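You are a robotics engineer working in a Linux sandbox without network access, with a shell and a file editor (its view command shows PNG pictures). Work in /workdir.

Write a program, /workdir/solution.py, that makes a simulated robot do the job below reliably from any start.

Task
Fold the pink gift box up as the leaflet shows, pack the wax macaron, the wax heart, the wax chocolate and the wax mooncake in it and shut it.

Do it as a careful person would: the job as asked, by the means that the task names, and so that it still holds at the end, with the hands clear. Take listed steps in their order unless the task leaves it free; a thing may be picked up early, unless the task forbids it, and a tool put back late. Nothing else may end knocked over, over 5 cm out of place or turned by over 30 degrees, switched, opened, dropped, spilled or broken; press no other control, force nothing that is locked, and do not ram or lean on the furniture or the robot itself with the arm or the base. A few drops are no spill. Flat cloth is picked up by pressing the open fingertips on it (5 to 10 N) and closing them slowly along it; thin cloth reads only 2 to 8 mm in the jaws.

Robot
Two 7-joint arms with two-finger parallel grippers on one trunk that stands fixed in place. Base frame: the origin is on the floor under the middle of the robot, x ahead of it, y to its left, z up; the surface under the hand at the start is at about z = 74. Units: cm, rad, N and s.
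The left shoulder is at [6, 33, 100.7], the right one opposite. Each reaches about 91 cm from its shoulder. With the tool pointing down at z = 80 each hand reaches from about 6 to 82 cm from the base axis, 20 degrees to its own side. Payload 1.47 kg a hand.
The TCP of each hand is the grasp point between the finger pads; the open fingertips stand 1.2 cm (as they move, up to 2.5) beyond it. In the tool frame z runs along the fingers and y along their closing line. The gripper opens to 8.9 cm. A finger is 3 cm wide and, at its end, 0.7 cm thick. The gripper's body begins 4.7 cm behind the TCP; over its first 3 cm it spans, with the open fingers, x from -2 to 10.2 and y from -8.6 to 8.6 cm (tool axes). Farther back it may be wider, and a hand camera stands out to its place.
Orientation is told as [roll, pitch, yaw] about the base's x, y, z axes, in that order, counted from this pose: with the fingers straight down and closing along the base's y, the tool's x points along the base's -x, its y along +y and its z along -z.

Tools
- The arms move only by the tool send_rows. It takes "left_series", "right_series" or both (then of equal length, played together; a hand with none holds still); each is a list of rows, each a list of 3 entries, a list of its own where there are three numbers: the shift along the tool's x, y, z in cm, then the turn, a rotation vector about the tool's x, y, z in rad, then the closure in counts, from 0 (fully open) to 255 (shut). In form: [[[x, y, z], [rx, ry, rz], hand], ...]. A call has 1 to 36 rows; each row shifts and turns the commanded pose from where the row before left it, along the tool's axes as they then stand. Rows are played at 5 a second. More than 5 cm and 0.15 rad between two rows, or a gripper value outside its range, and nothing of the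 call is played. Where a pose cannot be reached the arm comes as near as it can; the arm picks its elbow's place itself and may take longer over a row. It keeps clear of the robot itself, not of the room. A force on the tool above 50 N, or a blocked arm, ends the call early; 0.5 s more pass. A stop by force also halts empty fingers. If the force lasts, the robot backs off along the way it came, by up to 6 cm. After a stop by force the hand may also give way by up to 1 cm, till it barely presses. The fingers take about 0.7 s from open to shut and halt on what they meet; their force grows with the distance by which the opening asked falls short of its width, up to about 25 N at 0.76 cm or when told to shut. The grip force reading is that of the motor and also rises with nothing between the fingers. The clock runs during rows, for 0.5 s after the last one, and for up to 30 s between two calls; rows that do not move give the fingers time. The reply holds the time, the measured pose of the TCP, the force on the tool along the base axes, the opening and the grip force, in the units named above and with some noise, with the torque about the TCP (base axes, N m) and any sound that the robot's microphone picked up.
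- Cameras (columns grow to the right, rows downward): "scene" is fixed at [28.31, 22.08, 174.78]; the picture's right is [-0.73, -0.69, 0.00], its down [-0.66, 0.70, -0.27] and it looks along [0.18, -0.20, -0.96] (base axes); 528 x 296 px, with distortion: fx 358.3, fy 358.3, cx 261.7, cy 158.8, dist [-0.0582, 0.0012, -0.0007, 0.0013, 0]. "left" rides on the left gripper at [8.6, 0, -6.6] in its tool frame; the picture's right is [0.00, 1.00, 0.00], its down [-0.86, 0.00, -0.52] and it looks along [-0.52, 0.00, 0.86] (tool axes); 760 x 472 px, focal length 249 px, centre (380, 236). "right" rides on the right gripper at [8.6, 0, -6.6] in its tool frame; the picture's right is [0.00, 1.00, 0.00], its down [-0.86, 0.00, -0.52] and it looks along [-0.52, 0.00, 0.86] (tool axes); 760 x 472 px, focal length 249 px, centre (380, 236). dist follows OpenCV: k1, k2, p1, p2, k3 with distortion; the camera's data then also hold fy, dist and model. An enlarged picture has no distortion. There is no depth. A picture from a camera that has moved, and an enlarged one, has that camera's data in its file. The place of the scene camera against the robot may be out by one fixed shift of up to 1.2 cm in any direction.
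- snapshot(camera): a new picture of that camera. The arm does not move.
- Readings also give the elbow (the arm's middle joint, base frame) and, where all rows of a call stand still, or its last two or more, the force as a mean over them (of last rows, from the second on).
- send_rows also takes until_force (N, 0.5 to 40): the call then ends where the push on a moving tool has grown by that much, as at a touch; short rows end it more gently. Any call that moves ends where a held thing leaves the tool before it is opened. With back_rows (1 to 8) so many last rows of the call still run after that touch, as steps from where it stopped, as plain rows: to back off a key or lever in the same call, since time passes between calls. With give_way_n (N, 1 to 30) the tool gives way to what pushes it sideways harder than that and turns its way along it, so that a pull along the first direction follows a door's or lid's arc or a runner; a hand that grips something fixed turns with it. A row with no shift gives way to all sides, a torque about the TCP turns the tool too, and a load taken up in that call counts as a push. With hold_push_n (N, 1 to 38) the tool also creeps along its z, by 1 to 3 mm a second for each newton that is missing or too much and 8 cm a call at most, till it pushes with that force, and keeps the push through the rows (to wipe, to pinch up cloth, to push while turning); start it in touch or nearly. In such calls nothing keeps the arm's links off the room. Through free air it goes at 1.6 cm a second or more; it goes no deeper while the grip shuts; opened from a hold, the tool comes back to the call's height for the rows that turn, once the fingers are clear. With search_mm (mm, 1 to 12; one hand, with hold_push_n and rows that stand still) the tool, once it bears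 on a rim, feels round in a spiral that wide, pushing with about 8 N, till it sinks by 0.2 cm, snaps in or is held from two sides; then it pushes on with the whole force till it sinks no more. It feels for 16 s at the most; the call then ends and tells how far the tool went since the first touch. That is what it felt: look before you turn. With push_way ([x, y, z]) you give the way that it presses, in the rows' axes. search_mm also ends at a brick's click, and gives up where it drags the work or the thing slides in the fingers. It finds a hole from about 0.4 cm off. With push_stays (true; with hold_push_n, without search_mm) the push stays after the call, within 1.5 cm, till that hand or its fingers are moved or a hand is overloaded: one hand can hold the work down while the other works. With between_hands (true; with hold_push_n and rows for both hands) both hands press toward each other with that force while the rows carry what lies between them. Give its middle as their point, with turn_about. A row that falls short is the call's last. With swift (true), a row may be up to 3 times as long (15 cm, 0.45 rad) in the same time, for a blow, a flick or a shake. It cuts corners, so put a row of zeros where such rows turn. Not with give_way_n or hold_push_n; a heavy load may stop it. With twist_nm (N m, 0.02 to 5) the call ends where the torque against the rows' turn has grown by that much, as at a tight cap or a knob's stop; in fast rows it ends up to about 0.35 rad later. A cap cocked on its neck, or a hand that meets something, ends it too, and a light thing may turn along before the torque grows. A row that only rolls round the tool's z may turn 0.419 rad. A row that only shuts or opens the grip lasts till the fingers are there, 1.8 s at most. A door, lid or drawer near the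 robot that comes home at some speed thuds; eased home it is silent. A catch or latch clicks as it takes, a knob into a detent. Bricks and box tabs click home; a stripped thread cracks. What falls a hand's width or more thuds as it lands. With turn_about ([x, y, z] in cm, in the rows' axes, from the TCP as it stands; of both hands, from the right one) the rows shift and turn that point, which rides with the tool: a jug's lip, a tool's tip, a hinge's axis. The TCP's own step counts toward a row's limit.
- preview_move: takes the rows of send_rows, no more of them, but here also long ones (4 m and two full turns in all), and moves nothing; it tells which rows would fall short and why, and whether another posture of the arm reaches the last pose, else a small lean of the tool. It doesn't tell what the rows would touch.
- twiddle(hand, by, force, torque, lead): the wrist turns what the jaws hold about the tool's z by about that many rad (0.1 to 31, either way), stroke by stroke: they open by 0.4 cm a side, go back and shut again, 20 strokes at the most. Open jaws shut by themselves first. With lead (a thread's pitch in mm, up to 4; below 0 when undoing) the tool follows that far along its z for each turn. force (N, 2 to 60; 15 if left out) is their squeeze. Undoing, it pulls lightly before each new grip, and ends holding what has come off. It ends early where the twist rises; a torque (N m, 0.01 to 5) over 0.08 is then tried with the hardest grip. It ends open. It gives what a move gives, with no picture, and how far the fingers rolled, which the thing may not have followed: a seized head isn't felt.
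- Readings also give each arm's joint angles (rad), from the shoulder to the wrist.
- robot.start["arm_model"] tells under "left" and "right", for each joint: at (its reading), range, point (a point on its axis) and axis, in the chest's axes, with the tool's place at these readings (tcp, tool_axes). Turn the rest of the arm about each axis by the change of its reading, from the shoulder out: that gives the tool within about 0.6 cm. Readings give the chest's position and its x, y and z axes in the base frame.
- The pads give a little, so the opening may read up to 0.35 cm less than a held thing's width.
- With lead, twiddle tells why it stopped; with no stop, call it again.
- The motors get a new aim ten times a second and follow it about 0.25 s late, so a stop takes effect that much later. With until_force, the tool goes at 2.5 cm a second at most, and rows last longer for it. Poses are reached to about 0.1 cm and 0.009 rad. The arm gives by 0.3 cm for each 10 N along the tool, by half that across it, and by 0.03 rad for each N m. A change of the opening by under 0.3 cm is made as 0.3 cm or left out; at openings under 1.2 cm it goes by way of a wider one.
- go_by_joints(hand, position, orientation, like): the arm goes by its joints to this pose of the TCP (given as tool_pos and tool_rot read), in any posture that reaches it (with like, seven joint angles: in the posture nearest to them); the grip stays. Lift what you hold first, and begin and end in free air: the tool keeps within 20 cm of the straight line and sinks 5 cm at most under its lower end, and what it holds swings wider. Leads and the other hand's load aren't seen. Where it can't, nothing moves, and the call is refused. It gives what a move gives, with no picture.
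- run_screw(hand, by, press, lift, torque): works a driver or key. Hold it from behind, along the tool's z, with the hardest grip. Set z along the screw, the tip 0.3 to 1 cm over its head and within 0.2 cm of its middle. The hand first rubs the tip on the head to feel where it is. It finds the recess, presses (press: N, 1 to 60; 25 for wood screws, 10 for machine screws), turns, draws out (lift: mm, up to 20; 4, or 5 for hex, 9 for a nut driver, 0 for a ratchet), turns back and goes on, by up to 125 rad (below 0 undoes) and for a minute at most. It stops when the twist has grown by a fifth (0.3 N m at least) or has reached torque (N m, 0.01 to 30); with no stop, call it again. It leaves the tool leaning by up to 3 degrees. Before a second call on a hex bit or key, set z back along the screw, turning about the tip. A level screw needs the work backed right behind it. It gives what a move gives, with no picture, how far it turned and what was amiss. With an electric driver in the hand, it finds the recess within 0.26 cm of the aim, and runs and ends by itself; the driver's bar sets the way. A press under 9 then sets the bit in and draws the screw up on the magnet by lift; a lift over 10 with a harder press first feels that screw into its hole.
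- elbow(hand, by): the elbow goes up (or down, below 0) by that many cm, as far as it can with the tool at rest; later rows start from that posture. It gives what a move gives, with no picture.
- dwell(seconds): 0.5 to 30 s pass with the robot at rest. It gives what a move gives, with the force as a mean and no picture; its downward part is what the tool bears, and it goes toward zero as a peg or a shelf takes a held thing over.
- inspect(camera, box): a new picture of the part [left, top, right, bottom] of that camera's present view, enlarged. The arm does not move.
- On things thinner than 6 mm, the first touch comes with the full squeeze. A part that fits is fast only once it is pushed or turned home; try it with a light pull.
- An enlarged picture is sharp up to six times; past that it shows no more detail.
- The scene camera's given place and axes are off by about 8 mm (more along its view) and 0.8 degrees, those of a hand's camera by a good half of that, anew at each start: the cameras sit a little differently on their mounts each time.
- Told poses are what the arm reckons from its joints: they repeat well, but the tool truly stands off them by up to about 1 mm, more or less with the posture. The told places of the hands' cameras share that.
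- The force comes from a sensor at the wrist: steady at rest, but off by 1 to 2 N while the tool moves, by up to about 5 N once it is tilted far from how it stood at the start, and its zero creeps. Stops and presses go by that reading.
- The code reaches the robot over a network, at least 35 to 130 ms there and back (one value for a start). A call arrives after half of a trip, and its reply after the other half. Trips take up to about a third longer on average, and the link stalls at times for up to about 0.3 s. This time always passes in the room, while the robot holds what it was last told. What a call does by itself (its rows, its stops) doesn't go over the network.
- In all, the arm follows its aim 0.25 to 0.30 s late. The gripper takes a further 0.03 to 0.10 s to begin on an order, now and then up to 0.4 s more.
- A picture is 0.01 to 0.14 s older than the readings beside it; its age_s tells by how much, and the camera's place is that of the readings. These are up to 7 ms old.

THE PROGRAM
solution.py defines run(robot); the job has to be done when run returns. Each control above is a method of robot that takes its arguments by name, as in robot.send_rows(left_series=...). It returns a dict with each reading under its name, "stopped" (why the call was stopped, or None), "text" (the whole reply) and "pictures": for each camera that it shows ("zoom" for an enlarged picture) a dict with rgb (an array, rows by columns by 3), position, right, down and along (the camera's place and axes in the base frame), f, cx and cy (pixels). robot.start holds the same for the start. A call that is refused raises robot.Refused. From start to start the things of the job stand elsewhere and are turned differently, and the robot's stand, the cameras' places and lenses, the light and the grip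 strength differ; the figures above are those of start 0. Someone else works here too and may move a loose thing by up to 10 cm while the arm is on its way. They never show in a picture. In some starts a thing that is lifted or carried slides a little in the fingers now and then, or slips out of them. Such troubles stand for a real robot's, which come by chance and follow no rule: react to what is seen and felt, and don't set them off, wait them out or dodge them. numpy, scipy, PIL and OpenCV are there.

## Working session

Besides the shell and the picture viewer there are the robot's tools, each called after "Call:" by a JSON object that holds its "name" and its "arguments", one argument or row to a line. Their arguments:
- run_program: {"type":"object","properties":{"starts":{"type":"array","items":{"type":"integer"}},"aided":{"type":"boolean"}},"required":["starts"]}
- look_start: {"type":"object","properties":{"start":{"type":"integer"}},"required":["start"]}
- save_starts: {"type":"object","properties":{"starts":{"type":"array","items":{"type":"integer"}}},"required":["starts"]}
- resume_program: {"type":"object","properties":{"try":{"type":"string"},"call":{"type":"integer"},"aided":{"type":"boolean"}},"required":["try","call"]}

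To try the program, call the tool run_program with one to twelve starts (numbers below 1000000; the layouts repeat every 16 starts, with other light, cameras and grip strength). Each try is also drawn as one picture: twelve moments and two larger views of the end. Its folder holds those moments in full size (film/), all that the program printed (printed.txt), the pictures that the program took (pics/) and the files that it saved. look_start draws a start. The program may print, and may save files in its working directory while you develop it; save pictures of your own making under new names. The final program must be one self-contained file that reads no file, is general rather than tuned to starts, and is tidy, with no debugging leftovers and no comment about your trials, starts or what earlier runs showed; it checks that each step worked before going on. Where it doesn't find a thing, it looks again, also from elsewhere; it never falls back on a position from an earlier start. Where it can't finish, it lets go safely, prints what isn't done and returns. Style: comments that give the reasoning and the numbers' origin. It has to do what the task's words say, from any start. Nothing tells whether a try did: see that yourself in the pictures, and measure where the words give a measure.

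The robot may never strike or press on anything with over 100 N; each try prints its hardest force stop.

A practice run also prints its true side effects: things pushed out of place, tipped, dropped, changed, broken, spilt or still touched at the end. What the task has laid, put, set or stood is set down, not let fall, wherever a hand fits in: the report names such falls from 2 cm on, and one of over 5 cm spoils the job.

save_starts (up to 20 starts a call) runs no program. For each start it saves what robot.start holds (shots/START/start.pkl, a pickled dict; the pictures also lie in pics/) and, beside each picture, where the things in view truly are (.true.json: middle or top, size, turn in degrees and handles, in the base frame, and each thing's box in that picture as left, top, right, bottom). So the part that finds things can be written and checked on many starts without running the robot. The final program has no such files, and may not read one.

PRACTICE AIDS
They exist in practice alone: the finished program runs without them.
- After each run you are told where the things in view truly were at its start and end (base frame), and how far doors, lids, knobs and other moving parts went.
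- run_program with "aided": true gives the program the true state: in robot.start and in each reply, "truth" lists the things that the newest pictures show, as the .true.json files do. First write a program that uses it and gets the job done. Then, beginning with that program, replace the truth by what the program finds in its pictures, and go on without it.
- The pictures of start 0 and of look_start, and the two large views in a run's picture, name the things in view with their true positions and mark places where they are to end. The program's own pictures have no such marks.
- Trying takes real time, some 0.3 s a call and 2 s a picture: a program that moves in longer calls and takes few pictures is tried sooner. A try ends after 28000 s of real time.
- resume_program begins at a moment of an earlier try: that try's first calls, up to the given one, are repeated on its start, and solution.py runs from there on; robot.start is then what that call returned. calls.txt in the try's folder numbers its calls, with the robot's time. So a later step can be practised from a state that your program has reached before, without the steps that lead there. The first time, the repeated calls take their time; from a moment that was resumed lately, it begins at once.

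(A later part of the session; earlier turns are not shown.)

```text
truly, at the start (base frame, cm): pink gift box middle [58.9, 0.7, 74.1], turned -180.0 degrees; wax macaron middle [56.9, 24.2, 75.0], turned -178.0 degrees; pink gift box inside top [58.9, 0.5, 74.3], turned -180.0 degrees; wax heart middle [70.4, 27.2, 74.9], turned 27.0 degrees; wax chocolate middle [62.6, -31.1, 74.8], turned -98.0 degrees; wax mooncake middle [55.1, -28.9, 74.9], turned 81.0 degrees; pink gift box right front ear middle [49.2, 8.6, 74.1], turned to -0.0 degrees (shut 90.0, open 0.0); pink gift box right lid wing middle [50.4, -14.8, 74.1], turned to 0.0 degrees (shut 90.0, open 0.0); pink gift box right back ear middle [49.4, -7.2, 74.1], turned to 0.0 degrees (shut 90.0, open 0.0); core pin middle [52.0, 35.5, 77.3], turned -90.0 degrees; pink gift box inner wall middle [58.8, 13.1, 74.1], turned to 0.0 degrees (shut 90.0, open 0.0); pink gift box wall top middle [58.8, 10.9, 74.1], turned to -0.0 degrees (shut 90.0, open 0.0); pink gift box right side middle [49.3, 0.6, 74.1], turned to 0.0 degrees (shut 90.0, open 0.0); pink gift box front wall middle [58.8, 8.6, 74.1], turned to -0.0 degrees (shut 90.0, open 0.0); pink gift box lid middle [59.0, -14.5, 74.1], turned to -0.0 degrees (shut 90.0, open 0.0); pink gift box lid flap middle [59.1, -21.4, 74.1], turned to 0.0 degrees (shut 90.0, open 0.0)
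truly, at the end (base frame, cm): pink gift box middle [52.5, 0.4, 74.1], turned -176.0 degrees; pink gift box inside top [52.5, 0.3, 74.3], turned -176.0 degrees; core pin middle [52.0, 35.5, 77.3], turned -90.0 degrees; pin block middle [52.0, 41.5, 75.0], turned -90.0 degrees; brass thumb nut middle [62.0, 37.5, 74.8], turned -90.0 degrees; pink gift box wall top middle [52.1, 6.0, 78.1], turned to 90.2 degrees (shut 90.0, open 0.0); pink gift box front wall middle [52.1, 6.4, 76.1], turned to 89.2 degrees (shut 90.0, open 0.0); brass thumb nut middle [62.0, 45.0, 74.8], turned -90.0 degrees; pink gift box inner wall middle [52.1, 5.6, 76.1], turned to 88.8 degrees (shut 90.0, open 0.0); pink gift box lid flap middle [52.2, 5.2, 76.4], turned to 85.3 degrees (shut 90.0, open 0.0); pink gift box back wall middle [52.9, -5.6, 76.1], turned to 86.8 degrees (shut 90.0, open 0.0); pink gift box left front ear middle [57.3, 6.4, 76.1], turned to 89.5 degrees (shut 90.0, open 0.0); pink gift box right lid wing middle [45.5, -0.6, 76.6], turned to 94.3 degrees (shut 90.0, open 0.0); pink gift box right side middle [44.9, -0.1, 76.1], turned to 90.0 degrees (shut 90.0, open 0.0); pink gift box left back ear middle [58.3, -4.8, 76.1], turned to 89.2 degrees (shut 90.0, open 0.0); pink gift box lid middle [52.6, -0.3, 78.0], turned to 94.0 degrees (shut 90.0, open 0.0)
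truly, parts that move: pink gift box right front ear turns from 90 (shut) to 0 (open) degrees: -0 at the start, -47.9 to 152.9 on the way, 89.5 at the end; pink gift box right lid wing turns from 90 (shut) to 0 (open) degrees: 0 at the start, 0 to 160.5 on the way, 94.3 at the end; pink gift box right back ear turns from 90 (shut) to 0 (open) degrees: 0 at the start, -47.8 to 156.4 on the way, 89.3 at the end; pink gift box inner wall turns from 90 (shut) to 0 (open) degrees: 0 at the start, 0 to 111 on the way, 88.8 at the end; pink gift box wall top turns from 90 (shut) to 0 (open) degrees: -0 at the start, -0.2 to 98.6 on the way, 90.2 at the end; pink gift box right side turns from 90 (shut) to 0 (open) degrees: 0 at the start, -0.1 to 151.1 on the way, 90 at the end; pink gift box front wall turns from 90 (shut) to 0 (open) degrees: -0 at the start, -0.1 to 91 on the way, 89.2 at the end; pink gift box lid turns from 90 (shut) to 0 (open) degrees: -0 at the start, -1.4 to 94 on the way, 94 at the end
The box is folded, packed and shut.

start 103: the program ran to its end; ended at 1007 s after 615 calls; force stops 0; side effects: none; picture: runs/105_start103/film.png
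truly, at the start (base frame, cm): pink gift box middle [59.1, -0.5, 74.1], turned 164.0 degrees; wax macaron middle [56.3, 20.9, 75.0], turned 23.0 degrees; pink gift box inside top [59.1, -0.7, 74.3], turned 164.0 degrees; wax heart middle [69.5, 28.0, 74.9], turned -59.0 degrees; wax chocolate middle [58.4, -31.8, 74.8], turned 64.0 degrees; wax mooncake middle [75.9, -11.6, 74.9], turned 64.0 degrees; pink gift box right lid wing middle [46.6, -13.1, 74.1], turned to 0.0 degrees (shut 90.0, open 0.0); pink gift box lid flap middle [53.1, -21.8, 74.1], turned to 0.0 degrees (shut 90.0, open 0.0); pink gift box lid middle [55.0, -15.2, 74.1], turned to -0.0 degrees (shut 90.0, open 0.0); pink gift box right back ear middle [47.8, -5.4, 74.1], turned to 0.0 degrees (shut 90.0, open 0.0); pink gift box back wall middle [57.0, -8.1, 74.1], turned to -0.0 degrees (shut 90.0, open 0.0); pink gift box left lid wing middle [63.2, -17.8, 74.1], turned to 0.0 degrees (shut 90.0, open 0.0); pink gift box right side middle [49.9, 2.1, 74.1], turned to 0.0 degrees (shut 90.0, open 0.0); pink gift box left back ear middle [66.2, -10.6, 74.1], turned to 0.0 degrees (shut 90.0, open 0.0); pink gift box right front ear middle [52.1, 9.8, 74.1], turned to -0.0 degrees (shut 90.0, open 0.0); pink gift box left side middle [68.4, -3.2, 74.1], turned to 0.0 degrees (shut 90.0, open 0.0)
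truly, at the end (base frame, cm): pink gift box middle [57.7, 1.5, 74.1], turned 179.0 degrees; pink gift box inside top [57.7, 1.4, 74.3], turned 179.0 degrees; core pin middle [57.0, 35.5, 77.3], turned -90.0 degrees; core pin middle [57.0, 39.5, 77.3], turned -90.0 degrees; core pin middle [57.0, 43.5, 77.3], turned -90.0 degrees; pin block middle [57.0, 41.5, 75.0], turned -90.0 degrees; core pin middle [57.0, 47.5, 77.3], turned -90.0 degrees; pink gift box right front ear middle [52.5, 7.2, 76.1], turned to 89.5 degrees (shut 90.0, open 0.0); pink gift box wall top middle [57.7, 7.2, 78.1], turned to 88.6 degrees (shut 90.0, open 0.0); brass thumb nut middle [67.0, 37.5, 74.8], turned -90.0 degrees; pink gift box front wall middle [57.7, 7.5, 76.1], turned to 89.2 degrees (shut 90.0, open 0.0); pink gift box inner wall middle [57.7, 6.8, 76.1], turned to 90.4 degrees (shut 90.0, open 0.0); pink gift box lid flap middle [57.7, 6.3, 76.5], turned to 85.8 degrees (shut 90.0, open 0.0); pink gift box right side middle [50.0, 1.6, 76.1], turned to 89.0 degrees (shut 90.0, open 0.0); pink gift box right lid wing middle [50.6, 1.1, 76.6], turned to 97.1 degrees (shut 90.0, open 0.0); pink gift box back wall middle [57.6, -4.5, 76.1], turned to 86.8 degrees (shut 90.0, open 0.0)
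truly, parts that move: pink gift box right lid wing turns from 90 (shut) to 0 (open) degrees: 0 at the start, -0.2 to 163.3 on the way, 97.1 at the end; pink gift box lid flap turns from 90 (shut) to 0 (open) degrees: 0 at the start, -7 to 106.3 on the way, 85.8 at the end; pink gift box lid turns from 90 (shut) to 0 (open) degrees: -0 at the start, -4.8 to 93.4 on the way, 93.4 at the end; pink gift box right back ear turns from 90 (shut) to 0 (open) degrees: 0 at the start, -27.2 to 152.8 on the way, 89.3 at the end; pink gift box back wall turns from 90 (shut) to 0 (open) degrees: -0 at the start, -0 to 90.7 on the way, 86.8 at the end; pink gift box left lid wing turns from 90 (shut) to 0 (open) degrees: 0 at the start, -0.1 to 159.5 on the way, 93.9 at the end; pink gift box right side turns from 90 (shut) to 0 (open) degrees: 0 at the start, -0.6 to 145.6 on the way, 89 at the end; pink gift box left back ear turns from 90 (shut) to 0 (open) degrees: 0 at the start, -22.3 to 150.7 on the way, 89.3 at the end
The box is folded, packed and shut.

start 104: the program ran to its end; ended at 989 s after 606 calls; force stops 0; side effects: none; picture: runs/105_start104/film.png
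truly, at the start (base frame, cm): pink gift box middle [64.3, 4.9, 74.1], turned -171.0 degrees; wax macaron middle [56.9, 24.8, 75.0], turned 175.0 degrees; pink gift box inside top [64.3, 4.7, 74.3], turned -171.0 degrees; wax heart middle [67.6, 28.0, 74.9], turned -36.0 degrees; wax chocolate middle [52.8, -19.4, 74.8], turned -59.0 degrees; wax mooncake middle [46.1, -16.2, 74.9], turned -165.0 degrees; core pin middle [52.0, 35.5, 77.3], turned -90.0 degrees; core pin middle [52.0, 39.5, 77.3], turned -90.0 degrees; core pin middle [52.0, 43.5, 77.3], turned -90.0 degrees; pin block middle [52.0, 41.5, 75.0], turned -90.0 degrees; pink gift box right front ear middle [53.6, 11.3, 74.1], turned to -0.0 degrees (shut 90.0, open 0.0); pink gift box inner wall middle [62.4, 17.2, 74.1], turned to 0.0 degrees (shut 90.0, open 0.0); core pin middle [52.0, 47.5, 77.3], turned -90.0 degrees; pink gift box right lid wing middle [58.1, -11.7, 74.1], turned to 0.0 degrees (shut 90.0, open 0.0); brass thumb nut middle [62.0, 37.5, 74.8], turned -90.0 degrees; pink gift box wall top middle [62.8, 14.9, 74.1], turned to -0.0 degrees (shut 90.0, open 0.0)
truly, at the end (base frame, cm): pink gift box middle [52.1, 1.2, 74.1], turned -176.0 degrees; pink gift box inside top [52.1, 1.0, 74.3], turned -176.0 degrees; core pin middle [52.0, 35.5, 77.3], turned -90.0 degrees; pin block middle [52.0, 41.5, 75.0], turned -90.0 degrees; pink gift box wall top middle [51.7, 6.8, 78.1], turned to 89.2 degrees (shut 90.0, open 0.0); pink gift box front wall middle [51.7, 7.1, 76.1], turned to 89.2 degrees (shut 90.0, open 0.0); pink gift box inner wall middle [51.7, 6.4, 76.1], turned to 89.8 degrees (shut 90.0, open 0.0); pink gift box lid flap middle [51.8, 6.0, 76.5], turned to 85.8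 degrees (shut 90.0, open 0.0); brass thumb nut middle [62.0, 45.0, 74.8], turned -90.0 degrees; pink gift box left front ear middle [56.9, 7.1, 76.1], turned to 89.5 degrees (shut 90.0, open 0.0); pink gift box back wall middle [52.5, -4.8, 76.1], turned to 86.7 degrees (shut 90.0, open 0.0); pink gift box right side middle [44.4, 0.6, 76.1], turned to 89.0 degrees (shut 90.0, open 0.0); pink gift box right lid wing middle [45.0, 0.2, 76.6], turned to 90.9 degrees (shut 90.0, open 0.0); pink gift box lid middle [52.1, 0.5, 78.0], turned to 93.4 degrees (shut 90.0, open 0.0); pink gift box left back ear middle [57.9, -4.0, 76.1], turned to 89.2 degrees (shut 90.0, open 0.0); pink gift box left lid wing middle [59.3, 1.2, 76.6], turned to 91.8 degrees (shut 90.0, open 0.0)
truly, parts that move: pink gift box right front ear turns from 90 (shut) to 0 (open) degrees: -0 at the start, -26.2 to 155 on the way, 89.5 at the end; pink gift box inner wall turns from 90 (shut) to 0 (open) degrees: 0 at the start, -0.1 to 110 on the way, 89.8 at the end; pink gift box right lid wing turns from 90 (shut) to 0 (open) degrees: 0 at the start, 0 to 160.5 on the way, 90.9 at the end; pink gift box wall top turns from 90 (shut) to 0 (open) degrees: -0 at the start, -0.2 to 98.5 on the way, 89.2 at the end; pink gift box right side turns from 90 (shut) to 0 (open) degrees: 0 at the start, -0.1 to 145.2 on the way, 89 at the end; pink gift box front wall turns from 90 (shut) to 0 (open) degrees: -0 at the start, -0.1 to 90.8 on the way, 89.2 at the end; pink gift box right back ear turns from 90 (shut) to 0 (open) degrees: 0 at the start, -26.2 to 153 on the way, 89.2 at the end; pink gift box lid flap turns from 90 (shut) to 0 (open) degrees: 0 at the start, -11.9 to 107.7 on the way, 85.8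 at the end
The box is folded, packed and shut.

start 105: the program ran to its end; ended at 928 s after 550 calls; force stops 0; side effects: none; picture: runs/105_start105/film.png
truly, at the start (base frame, cm): pink gift box middle [46.4, 0.0, 74.1], turned -164.0 degrees; wax macaron middle [45.6, 20.5, 75.0], turned 79.0 degrees; pink gift box inside top [46.5, -0.2, 74.3], turned -164.0 degrees; wax heart middle [54.6, 22.4, 74.9], turned 20.0 degrees; wax chocolate middle [70.8, -28.2, 74.8], turned 135.0 degrees; wax mooncake middle [51.2, -42.5, 74.9], turned -19.0 degrees; pink gift box inner wall middle [43.1, 12.0, 74.1], turned to 0.0 degrees (shut 90.0, open 0.0); pink gift box wall top middle [43.7, 9.8, 74.1], turned to -0.0 degrees (shut 90.0, open 0.0); pink gift box front wall middle [44.3, 7.6, 74.1], turned to -0.0 degrees (shut 90.0, open 0.0); pink gift box left front ear middle [53.5, 10.3, 74.1], turned to -0.0 degrees (shut 90.0, open 0.0); pink gift box right lid wing middle [42.3, -17.2, 74.1], turned to 0.0 degrees (shut 90.0, open 0.0); pink gift box right front ear middle [35.0, 5.1, 74.1], turned to -0.0 degrees (shut 90.0, open 0.0); core pin middle [42.0, 30.5, 77.3], turned -90.0 degrees; pink gift box lid middle [50.5, -14.7, 74.1], turned to -0.0 degrees (shut 90.0, open 0.0); pink gift box right back ear middle [39.3, -10.1, 74.1], turned to 0.0 degrees (shut 90.0, open 0.0); pink gift box left side middle [55.7, 2.6, 74.1], turned to 0.0 degrees (shut 90.0, open 0.0)
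truly, at the end (base frame, cm): pink gift box middle [50.2, 0.9, 74.1], turned -177.0 degrees; pink gift box inside top [50.3, 0.7, 74.3], turned -177.0 degrees; core pin middle [42.0, 30.5, 77.3], turned -90.0 degrees; core pin middle [42.0, 34.5, 77.3], turned -90.0 degrees; core pin middle [42.0, 38.5, 77.3], turned -90.0 degrees; core pin middle [42.0, 42.5, 77.3], turned -90.0 degrees; pin block middle [42.0, 36.5, 75.0], turned -90.0 degrees; brass thumb nut middle [52.0, 32.5, 74.8], turned -90.0 degrees; brass thumb nut middle [52.0, 40.0, 74.8], turned -90.0 degrees; pink gift box wall top middle [49.9, 6.5, 78.1], turned to 88.3 degrees (shut 90.0, open 0.0); pink gift box front wall middle [49.9, 6.8, 76.1], turned to 89.2 degrees (shut 90.0, open 0.0); pink gift box inner wall middle [49.9, 6.1, 76.1], turned to 90.7 degrees (shut 90.0, open 0.0); pink gift box lid flap middle [50.0, 5.7, 76.6], turned to 86.1 degrees (shut 90.0, open 0.0); pink gift box back wall middle [50.6, -5.1, 76.1], turned to 86.7 degrees (shut 90.0, open 0.0); pink gift box left front ear middle [55.2, 6.8, 76.1], turned to 89.5 degrees (shut 90.0, open 0.0); pink gift box left back ear middle [56.0, -4.4, 76.1], turned to 89.2 degrees (shut 90.0, open 0.0)
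truly, parts that move: pink gift box inner wall turns from 90 (shut) to 0 (open) degrees: 0 at the start, 0 to 106.8 on the way, 90.7 at the end; pink gift box wall top turns from 90 (shut) to 0 (open) degrees: -0 at the start, -0.3 to 98.5 on the way, 88.3 at the end; pink gift box front wall turns from 90 (shut) to 0 (open) degrees: -0 at the start, -0 to 90.8 on the way, 89.2 at the end; pink gift box left front ear turns from 90 (shut) to 0 (open) degrees: -0 at the start, -18.8 to 151 on the way, 89.5 at the end; pink gift box right lid wing turns from 90 (shut) to 0 (open) degrees: 0 at the start, -0.2 to 159.8 on the way, 95.1 at the end; pink gift box right front ear turns from 90 (shut) to 0 (open) degrees: -0 at the start, -37.4 to 153.2 on the way, 89.5 at the end; pink gift box lid turns from 90 (shut) to 0 (open) degrees: -0 at the start, -1.8 to 93 on the way, 93 at the end; pink gift box right back ear turns from 90 (shut) to 0 (open) degrees: 0 at the start, -37.4 to 154.4 on the way, 89.2 at the end
The box is folded, packed and shut.

start 106: the program ran to its end; ended at 996 s after 596 calls; force stops 0; side effects: none; picture: runs/105_start106/film.png
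truly, at the start (base frame, cm): pink gift box middle [55.3, 0.3, 74.1], turned -147.0 degrees; wax macaron middle [55.9, 21.9, 75.0], turned 170.0 degrees; pink gift box inside top [55.4, 0.1, 74.3], turned -147.0 degrees; wax heart middle [46.3, 19.3, 74.9], turned 171.0 degrees; wax chocolate middle [47.9, -17.9, 74.8], turned 169.0 degrees; wax mooncake middle [54.8, -31.8, 74.9], turned -98.0 degrees; core pin middle [47.0, 30.5, 77.3], turned -90.0 degrees; pink gift box inner wall middle [48.6, 10.7, 74.1], turned to 0.0 degrees (shut 90.0, open 0.0); pink gift box wall top middle [49.8, 8.8, 74.1], turned to -0.0 degrees (shut 90.0, open 0.0); pink gift box left front ear middle [59.1, 12.2, 74.1], turned to -0.0 degrees (shut 90.0, open 0.0); core pin middle [47.0, 34.5, 77.3], turned -90.0 degrees; pink gift box front wall middle [51.1, 6.9, 74.1], turned to -0.0 degrees (shut 90.0, open 0.0); pink gift box right back ear middle [51.5, -11.5, 74.1], turned to 0.0 degrees (shut 90.0, open 0.0); pink gift box right lid wing middle [56.5, -17.4, 74.1], turned to 0.0 degrees (shut 90.0, open 0.0); brass thumb nut middle [57.0, 32.5, 74.8], turned -90.0 degrees; core pin middle [47.0, 38.5, 77.3], turned -90.0 degrees
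truly, at the end (base frame, cm): pink gift box middle [52.6, 1.4, 74.1], turned -179.0 degrees; pink gift box inside top [52.6, 1.2, 74.3], turned -179.0 degrees; core pin middle [47.0, 30.5, 77.3], turned -90.0 degrees; core pin middle [47.0, 34.5, 77.3], turned -90.0 degrees; core pin middle [47.0, 38.5, 77.3], turned -90.0 degrees; core pin middle [47.0, 42.5, 77.3], turned -90.0 degrees; pin block middle [47.0, 36.5, 75.0], turned -90.0 degrees; brass thumb nut middle [57.0, 32.5, 74.8], turned -90.0 degrees; brass thumb nut middle [57.0, 40.0, 74.8], turned -90.0 degrees; pink gift box wall top middle [52.4, 7.0, 78.1], turned to 89.9 degrees (shut 90.0, open 0.0); pink gift box front wall middle [52.4, 7.3, 76.1], turned to 89.2 degrees (shut 90.0, open 0.0); pink gift box inner wall middle [52.5, 6.6, 76.1], turned to 89.1 degrees (shut 90.0, open 0.0); pink gift box lid flap middle [52.5, 6.1, 76.5], turned to 85.6 degrees (shut 90.0, open 0.0); pink gift box back wall middle [52.7, -4.7, 76.1], turned to 86.8 degrees (shut 90.0, open 0.0); pink gift box left front ear middle [57.7, 7.1, 76.1], turned to 89.5 degrees (shut 90.0, open 0.0); pink gift box right side middle [44.9, 1.2, 76.1], turned to 89.0 degrees (shut 90.0, open 0.0)
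truly, parts that move: pink gift box inner wall turns from 90 (shut) to 0 (open) degrees: 0 at the start, 0 to 107.8 on the way, 89.1 at the end; pink gift box wall top turns from 90 (shut) to 0 (open) degrees: -0 at the start, -0.1 to 98.4 on the way, 89.9 at the end; pink gift box left front ear turns from 90 (shut) to 0 (open) degrees: -0 at the start, -19.1 to 151.3 on the way, 89.5 at the end; pink gift box front wall turns from 90 (shut) to 0 (open) degrees: -0 at the start, -0.1 to 90.9 on the way, 89.2 at the end; pink gift box right back ear turns from 90 (shut) to 0 (open) degrees: 0 at the start, -35.7 to 153.4 on the way, 89.2 at the end; pink gift box right lid wing turns from 90 (shut) to 0 (open) degrees: 0 at the start, 0 to 160.8 on the way, 94.9 at the end; pink gift box right side turns from 90 (shut) to 0 (open) degrees: 0 at the start, 0 to 148.1 on the way, 89 at the end; pink gift box lid turns from 90 (shut) to 0 (open) degrees: -0 at the start, -4.1 to 93.6 on the way, 93.6 at the end
The box is folded, packed and shut.

start 107: the program ran to its end; ended at 881 s after 520 calls; force stops 0; side effects: none; picture: runs/105_start107/film.png
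truly, at the start (base frame, cm): pink gift box middle [47.4, 8.8, 74.1], turned 176.0 degrees; wax macaron middle [38.9, 27.9, 75.0], turned 155.0 degrees; pink gift box inside top [47.4, 8.6, 74.3], turned 176.0 degrees; wax heart middle [59.6, 26.6, 74.9], turned 157.0 degrees; wax chocolate middle [47.3, -26.3, 74.8], turned 99.0 degrees; wax mooncake middle [56.7, -31.0, 74.9], turned -98.0 degrees; pink gift box inner wall middle [48.3, 21.1, 74.1], turned to 0.0 degrees (shut 90.0, open 0.0); pink gift box wall top middle [48.2, 18.9, 74.1], turned to -0.0 degrees (shut 90.0, open 0.0); pink gift box front wall middle [48.0, 16.6, 74.1], turned to -0.0 degrees (shut 90.0, open 0.0); pink gift box lid flap middle [45.9, -13.3, 74.1], turned to 0.0 degrees (shut 90.0, open 0.0); pink gift box left front ear middle [57.6, 16.0, 74.1], turned to -0.0 degrees (shut 90.0, open 0.0); core pin middle [42.0, 35.5, 77.3], turned -90.0 degrees; pink gift box right front ear middle [38.4, 17.4, 74.1], turned to -0.0 degrees (shut 90.0, open 0.0); pink gift box left side middle [57.0, 8.1, 74.1], turned to 0.0 degrees (shut 90.0, open 0.0); pink gift box lid middle [46.4, -6.4, 74.1], turned to -0.0 degrees (shut 90.0, open 0.0); pink gift box left lid wing middle [54.9, -7.3, 74.1], turned to 0.0 degrees (shut 90.0, open 0.0)
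truly, at the end (base frame, cm): pink gift box middle [49.0, 0.8, 74.1], turned -177.0 degrees; pink gift box inside top [49.0, 0.7, 74.3], turned -177.0 degrees; core pin middle [42.0, 35.5, 77.3], turned -90.0 degrees; core pin middle [42.0, 39.5, 77.3], turned -90.0 degrees; core pin middle [42.0, 43.5, 77.3], turned -90.0 degrees; pin block middle [42.0, 41.5, 75.0], turned -90.0 degrees; brass thumb nut middle [52.0, 37.5, 74.8], turned -90.0 degrees; core pin middle [42.0, 47.5, 77.3], turned -90.0 degrees; pink gift box wall top middle [48.6, 6.4, 78.1], turned to 88.5 degrees (shut 90.0, open 0.0); pink gift box front wall middle [48.6, 6.8, 76.1], turned to 89.2 degrees (shut 90.0, open 0.0); pink gift box inner wall middle [48.7, 6.0, 76.1], turned to 90.5 degrees (shut 90.0, open 0.0); pink gift box lid flap middle [48.7, 5.6, 76.5], turned to 87.1 degrees (shut 90.0, open 0.0); pink gift box back wall middle [49.3, -5.2, 76.1], turned to 87.8 degrees (shut 90.0, open 0.0); pink gift box left front ear middle [53.9, 6.7, 76.1], turned to 89.5 degrees (shut 90.0, open 0.0); pink gift box left back ear middle [54.8, -4.4, 76.1], turned to 89.3 degrees (shut 90.0, open 0.0); pink gift box lid middle [49.0, 0.2, 78.0], turned to 92.4 degrees (shut 90.0, open 0.0)
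truly, parts that move: pink gift box inner wall turns from 90 (shut) to 0 (open) degrees: 0 at the start, 0 to 108.3 on the way, 90.5 at the end; pink gift box wall top turns from 90 (shut) to 0 (open) degrees: -0 at the start, -0.2 to 98.5 on the way, 88.5 at the end; pink gift box front wall turns from 90 (shut) to 0 (open) degrees: -0 at the start, -0.1 to 90.9 on the way, 89.2 at the end; pink gift box lid flap turns from 90 (shut) to 0 (open) degrees: 0 at the start, -8.8 to 107.4 on the way, 87.1 at the end; pink gift box left front ear turns from 90 (shut) to 0 (open) degrees: -0 at the start, -18.7 to 150.1 on the way, 89.5 at the end; pink gift box right front ear turns from 90 (shut) to 0 (open) degrees: -0 at the start, -27.9 to 153.5 on the way, 89.5 at the end; pink gift box left side turns from 90 (shut) to 0 (open) degrees: 0 at the start, 0 to 142.5 on the way, 88.9 at the end; pink gift box lid turns from 90 (shut) to 0 (open) degrees: -0 at the start, -2 to 92.4 on the way, 92.4 at the end
The box is folded, packed and shut.
```

```bash
cd /workdir && cat > dev/ends.py <<'EOF'
import sys, glob, json, cv2, numpy as np
run=int(sys.argv[1]); tiles=[]
for d in sorted(glob.glob('/workdir/runs/%03d_start*'%run),key=lambda d:int(d.split('start')[1])):
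    L=sorted(glob.glob(d+'/pics/*_left.png'),key=lambda f:int(f.split('/')[-1].split('_')[0]))
    row=[]
    for f in L[-2:]:
        im=cv2.imread(f)[0:400,150:610]
        row.append(cv2.putText(cv2.resize(np.uint8(np.clip(im*1.25,0,255)),(236,205),interpolation=cv2.INTER_AREA),d.split('start')[1],(4,20),0,.7,(0,255,255),2))
    tiles.append(np.hstack(row))
while len(tiles)%3: tiles.append(tiles[0]*0)
cv2.imwrite('/workdir/view/b.png',np.vstack([np.hstack(tiles[i:i+3]) for i in range(0,len(tiles),3)]))
EOF
python3 dev/ends.py 105; cat runs/105_start*/printed.txt | sort | uniq -c
```

```text
     12 The box is folded, packed and shut.
```

View /workdir/view/b.png

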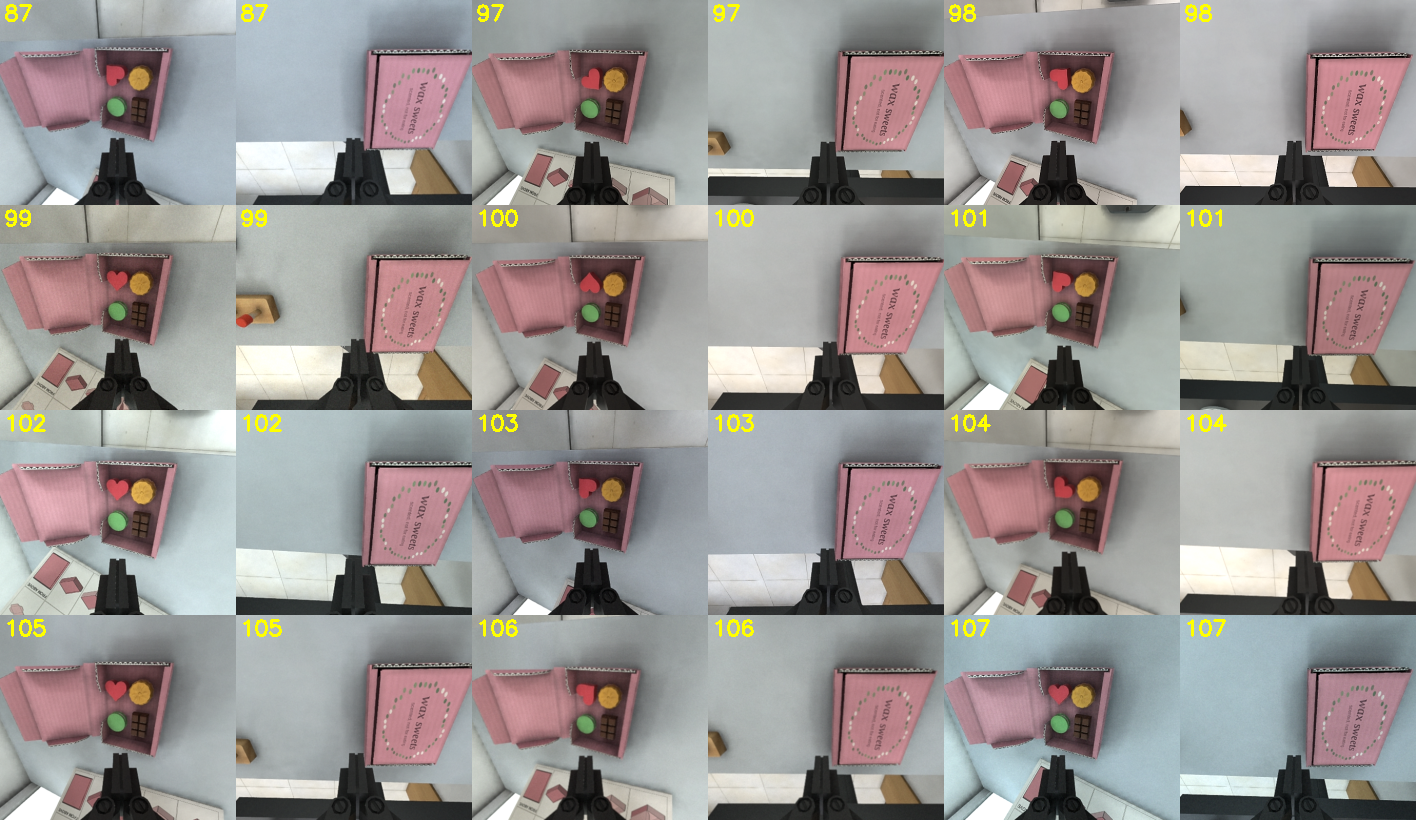

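Call:
{"name": "run_program", "arguments": {
  "starts": [108,109,110,111,112,4099,20487,65537,131080,300012,524301,777774]
}}

```text
start 108: the program ran to its end; ended at 923 s after 531 calls; force stops 0; side effects: none; picture: runs/106_start108/film.png
truly, at the start (base frame, cm): pink gift box middle [50.7, 4.9, 74.1], turned 162.0 degrees; wax macaron middle [41.5, 26.8, 75.0], turned 9.0 degrees; pink gift box inside top [50.7, 4.8, 74.3], turned 162.0 degrees; wax heart middle [53.2, 25.3, 74.9], turned 79.0 degrees; wax chocolate middle [65.7, -35.4, 74.8], turned 74.0 degrees; wax mooncake middle [68.8, -28.9, 74.9], turned -93.0 degrees; pink gift box inner wall middle [54.6, 16.7, 74.1], turned to 0.0 degrees (shut 90.0, open 0.0); pink gift box wall top middle [53.9, 14.6, 74.1], turned to -0.0 degrees (shut 90.0, open 0.0); pink gift box front wall middle [53.2, 12.4, 74.1], turned to -0.0 degrees (shut 90.0, open 0.0); core pin middle [47.0, 35.5, 77.3], turned -90.0 degrees; pink gift box right front ear middle [44.1, 15.5, 74.1], turned to -0.0 degrees (shut 90.0, open 0.0); pink gift box left front ear middle [62.3, 9.6, 74.1], turned to -0.0 degrees (shut 90.0, open 0.0); brass thumb nut middle [57.0, 37.5, 74.8], turned -90.0 degrees; core pin middle [47.0, 39.5, 77.3], turned -90.0 degrees; gift box leaflet middle [78.8, 12.4, 87.3], turned -88.0 degrees; pink gift box right side middle [41.6, 7.9, 74.1], turned to 0.0 degrees (shut 90.0, open 0.0)
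truly, at the end (base frame, cm): pink gift box middle [47.8, -0.1, 74.1], turned -176.0 degrees; pink gift box inside top [47.8, -0.3, 74.3], turned -176.0 degrees; core pin middle [47.0, 35.5, 77.3], turned -90.0 degrees; pin block middle [47.0, 41.5, 75.0], turned -90.0 degrees; pink gift box wall top middle [47.4, 5.5, 78.1], turned to 89.5 degrees (shut 90.0, open 0.0); pink gift box front wall middle [47.4, 5.8, 76.1], turned to 89.2 degrees (shut 90.0, open 0.0); pink gift box back wall middle [48.1, -6.1, 76.1], turned to 86.8 degrees (shut 90.0, open 0.0); pink gift box inner wall middle [47.4, 5.1, 76.1], turned to 89.4 degrees (shut 90.0, open 0.0); pink gift box lid flap middle [47.4, 4.7, 76.5], turned to 85.8 degrees (shut 90.0, open 0.0); pink gift box left front ear middle [52.6, 5.8, 76.1], turned to 89.5 degrees (shut 90.0, open 0.0); pink gift box left back ear middle [53.6, -5.3, 76.1], turned to 89.2 degrees (shut 90.0, open 0.0); pink gift box lid middle [47.8, -0.8, 78.0], turned to 93.4 degrees (shut 90.0, open 0.0); pink gift box right lid wing middle [40.7, -1.0, 76.6], turned to 95.3 degrees (shut 90.0, open 0.0); pink gift box right side middle [40.1, -0.6, 76.1], turned to 89.0 degrees (shut 90.0, open 0.0); pink gift box left lid wing middle [54.8, -0.1, 76.6], turned to 95.9 degrees (shut 90.0, open 0.0); pink gift box left side middle [55.4, 0.4, 76.1], turned to 89.0 degrees (shut 90.0, open 0.0)
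truly, parts that move: pink gift box inner wall turns from 90 (shut) to 0 (open) degrees: 0 at the start, -0.1 to 108.5 on the way, 89.4 at the end; pink gift box wall top turns from 90 (shut) to 0 (open) degrees: -0 at the start, -0.1 to 98.6 on the way, 89.5 at the end; pink gift box front wall turns from 90 (shut) to 0 (open) degrees: -0 at the start, -0 to 90.8 on the way, 89.2 at the end; pink gift box right front ear turns from 90 (shut) to 0 (open) degrees: -0 at the start, -27.9 to 152.5 on the way, 89.5 at the end; pink gift box left front ear turns from 90 (shut) to 0 (open) degrees: -0 at the start, -21.5 to 152.8 on the way, 89.5 at the end; pink gift box right side turns from 90 (shut) to 0 (open) degrees: 0 at the start, -0.1 to 146.4 on the way, 89 at the end; pink gift box right back ear turns from 90 (shut) to 0 (open) degrees: 0 at the start, -27.9 to 153.1 on the way, 89.2 at the end; pink gift box lid flap turns from 90 (shut) to 0 (open) degrees: 0 at the start, -7.8 to 105.8 on the way, 85.8 at the end
The box is folded, packed and shut.

start 109: the program ran to its end; ended at 956 s after 548 calls; force stops 0; side effects: none; picture: runs/106_start109/film.png
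truly, at the start (base frame, cm): pink gift box middle [47.9, 1.2, 74.1], turned -166.0 degrees; wax macaron middle [37.7, 25.3, 75.0], turned 164.0 degrees; pink gift box inside top [47.9, 1.0, 74.3], turned -166.0 degrees; wax heart middle [53.5, 25.8, 74.9], turned 42.0 degrees; wax chocolate middle [50.7, -27.2, 74.8], turned -28.0 degrees; wax mooncake middle [64.5, -29.8, 74.9], turned -53.0 degrees; core pin middle [42.0, 35.5, 77.3], turned -90.0 degrees; pink gift box inner wall middle [44.9, 13.3, 74.1], turned to 0.0 degrees (shut 90.0, open 0.0); pink gift box wall top middle [45.5, 11.1, 74.1], turned to -0.0 degrees (shut 90.0, open 0.0); pink gift box right lid wing middle [43.2, -15.9, 74.1], turned to 0.0 degrees (shut 90.0, open 0.0); core pin middle [42.0, 39.5, 77.3], turned -90.0 degrees; pink gift box front wall middle [46.0, 8.9, 74.1], turned to -0.0 degrees (shut 90.0, open 0.0); pink gift box right front ear middle [36.7, 6.7, 74.1], turned to -0.0 degrees (shut 90.0, open 0.0); pink gift box right back ear middle [40.5, -8.7, 74.1], turned to 0.0 degrees (shut 90.0, open 0.0); pink gift box lid flap middle [53.2, -20.3, 74.1], turned to 0.0 degrees (shut 90.0, open 0.0); pink gift box lid middle [51.5, -13.6, 74.1], turned to -0.0 degrees (shut 90.0, open 0.0)
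truly, at the end (base frame, cm): pink gift box middle [49.0, 0.3, 74.1], turned -178.0 degrees; pink gift box inside top [49.0, 0.2, 74.3], turned -178.0 degrees; core pin middle [42.0, 35.5, 77.3], turned -90.0 degrees; core pin middle [42.0, 39.5, 77.3], turned -90.0 degrees; core pin middle [42.0, 43.5, 77.3], turned -90.0 degrees; pin block middle [42.0, 41.5, 75.0], turned -90.0 degrees; brass thumb nut middle [52.0, 37.5, 74.8], turned -90.0 degrees; core pin middle [42.0, 47.5, 77.3], turned -90.0 degrees; brass thumb nut middle [52.0, 45.0, 74.8], turned -90.0 degrees; pink gift box wall top middle [48.9, 5.9, 78.1], turned to 90.1 degrees (shut 90.0, open 0.0); pink gift box front wall middle [48.9, 6.3, 76.1], turned to 89.2 degrees (shut 90.0, open 0.0); pink gift box inner wall middle [48.9, 5.6, 76.1], turned to 88.8 degrees (shut 90.0, open 0.0); pink gift box back wall middle [49.2, -5.7, 76.1], turned to 86.8 degrees (shut 90.0, open 0.0); pink gift box lid flap middle [48.9, 5.1, 76.3], turned to 85.0 degrees (shut 90.0, open 0.0); pink gift box left front ear middle [54.1, 6.1, 76.1], turned to 89.5 degrees (shut 90.0, open 0.0); pink gift box left back ear middle [54.6, -5.1, 76.1], turned to 89.2 degrees (shut 90.0, open 0.0)
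truly, parts that move: pink gift box inner wall turns from 90 (shut) to 0 (open) degrees: 0 at the start, 0 to 109.1 on the way, 88.8 at the end; pink gift box wall top turns from 90 (shut) to 0 (open) degrees: -0 at the start, -0.2 to 98.5 on the way, 90.1 at the end; pink gift box right lid wing turns from 90 (shut) to 0 (open) degrees: 0 at the start, -0.2 to 162.1 on the way, 96.4 at the end; pink gift box front wall turns from 90 (shut) to 0 (open) degrees: -0 at the start, -0 to 90.7 on the way, 89.2 at the end; pink gift box right front ear turns from 90 (shut) to 0 (open) degrees: -0 at the start, -41.3 to 154.5 on the way, 89.5 at the end; pink gift box right back ear turns from 90 (shut) to 0 (open) degrees: 0 at the start, -41.3 to 155.5 on the way, 89.2 at the end; pink gift box lid flap turns from 90 (shut) to 0 (open) degrees: 0 at the start, -7.9 to 107.8 on the way, 85 at the end; pink gift box lid turns from 90 (shut) to 0 (open) degrees: -0 at the start, -2.8 to 94.3 on the way, 94.3 at the end
The box is folded, packed and shut.

start 110: the program ran to its end; ended at 958 s after 580 calls; force stops 0; side effects: none; picture: runs/106_start110/film.png
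truly, at the start (base frame, cm): pink gift box middle [63.1, 4.4, 74.1], turned 160.0 degrees; wax macaron middle [71.9, 28.5, 75.0], turned -45.0 degrees; pink gift box inside top [63.1, 4.3, 74.3], turned 160.0 degrees; wax heart middle [57.0, 25.4, 74.9], turned -31.0 degrees; wax chocolate middle [53.9, -22.6, 74.8], turned -170.0 degrees; wax mooncake middle [56.1, -28.9, 74.9], turned -151.0 degrees; pink gift box right lid wing middle [49.8, -7.2, 74.1], turned to 0.0 degrees (shut 90.0, open 0.0); pink gift box lid flap middle [55.6, -16.4, 74.1], turned to 0.0 degrees (shut 90.0, open 0.0); pink gift box lid middle [57.9, -9.9, 74.1], turned to -0.0 degrees (shut 90.0, open 0.0); core pin middle [52.0, 35.5, 77.3], turned -90.0 degrees; pink gift box right back ear middle [51.5, 0.3, 74.1], turned to 0.0 degrees (shut 90.0, open 0.0); core pin middle [52.0, 39.5, 77.3], turned -90.0 degrees; pink gift box back wall middle [60.4, -3.0, 74.1], turned to -0.0 degrees (shut 90.0, open 0.0); pink gift box right front ear middle [56.8, 15.2, 74.1], turned to -0.0 degrees (shut 90.0, open 0.0); pink gift box left lid wing middle [66.0, -13.0, 74.1], turned to 0.0 degrees (shut 90.0, open 0.0); core pin middle [52.0, 43.5, 77.3], turned -90.0 degrees
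truly, at the end (base frame, cm): pink gift box middle [53.0, 0.8, 74.1], turned -177.0 degrees; pink gift box inside top [53.0, 0.6, 74.3], turned -177.0 degrees; core pin middle [52.0, 35.5, 77.3], turned -90.0 degrees; core pin middle [52.0, 39.5, 77.3], turned -90.0 degrees; pin block middle [52.0, 41.5, 75.0], turned -90.0 degrees; core pin middle [52.0, 47.5, 77.3], turned -90.0 degrees; brass thumb nut middle [62.0, 37.5, 74.8], turned -90.0 degrees; pink gift box wall top middle [52.7, 6.4, 78.1], turned to 88.8 degrees (shut 90.0, open 0.0); pink gift box front wall middle [52.7, 6.7, 76.1], turned to 89.2 degrees (shut 90.0, open 0.0); brass thumb nut middle [62.0, 45.0, 74.8], turned -90.0 degrees; pink gift box inner wall middle [52.7, 6.0, 76.1], turned to 90.2 degrees (shut 90.0, open 0.0); pink gift box lid flap middle [52.7, 5.6, 76.5], turned to 85.9 degrees (shut 90.0, open 0.0); pink gift box back wall middle [53.3, -5.2, 76.1], turned to 86.8 degrees (shut 90.0, open 0.0); pink gift box left front ear middle [57.9, 6.6, 76.1], turned to 89.5 degrees (shut 90.0, open 0.0); pink gift box right side middle [45.3, 0.4, 76.1], turned to 89.0 degrees (shut 90.0, open 0.0); pink gift box right lid wing middle [45.9, 0.0, 76.6], turned to 94.2 degrees (shut 90.0, open 0.0)
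truly, parts that move: pink gift box right lid wing turns from 90 (shut) to 0 (open) degrees: 0 at the start, -0.1 to 161.4 on the way, 94.2 at the end; pink gift box lid flap turns from 90 (shut) to 0 (open) degrees: 0 at the start, -7.4 to 108.6 on the way, 85.9 at the end; pink gift box lid turns from 90 (shut) to 0 (open) degrees: -0 at the start, -4.2 to 93.3 on the way, 93.3 at the end; pink gift box right back ear turns from 90 (shut) to 0 (open) degrees: 0 at the start, -32 to 151.7 on the way, 89.2 at the end; pink gift box back wall turns from 90 (shut) to 0 (open) degrees: -0 at the start, -0 to 90.7 on the way, 86.8 at the end; pink gift box right front ear turns from 90 (shut) to 0 (open) degrees: -0 at the start, -32 to 153.4 on the way, 89.5 at the end; pink gift box left lid wing turns from 90 (shut) to 0 (open) degrees: 0 at the start, -0.3 to 159.8 on the way, 93.6 at the end; pink gift box right side turns from 90 (shut) to 0 (open) degrees: 0 at the start, -0.4 to 147.2 on the way, 89 at the end
The box is folded, packed and shut.

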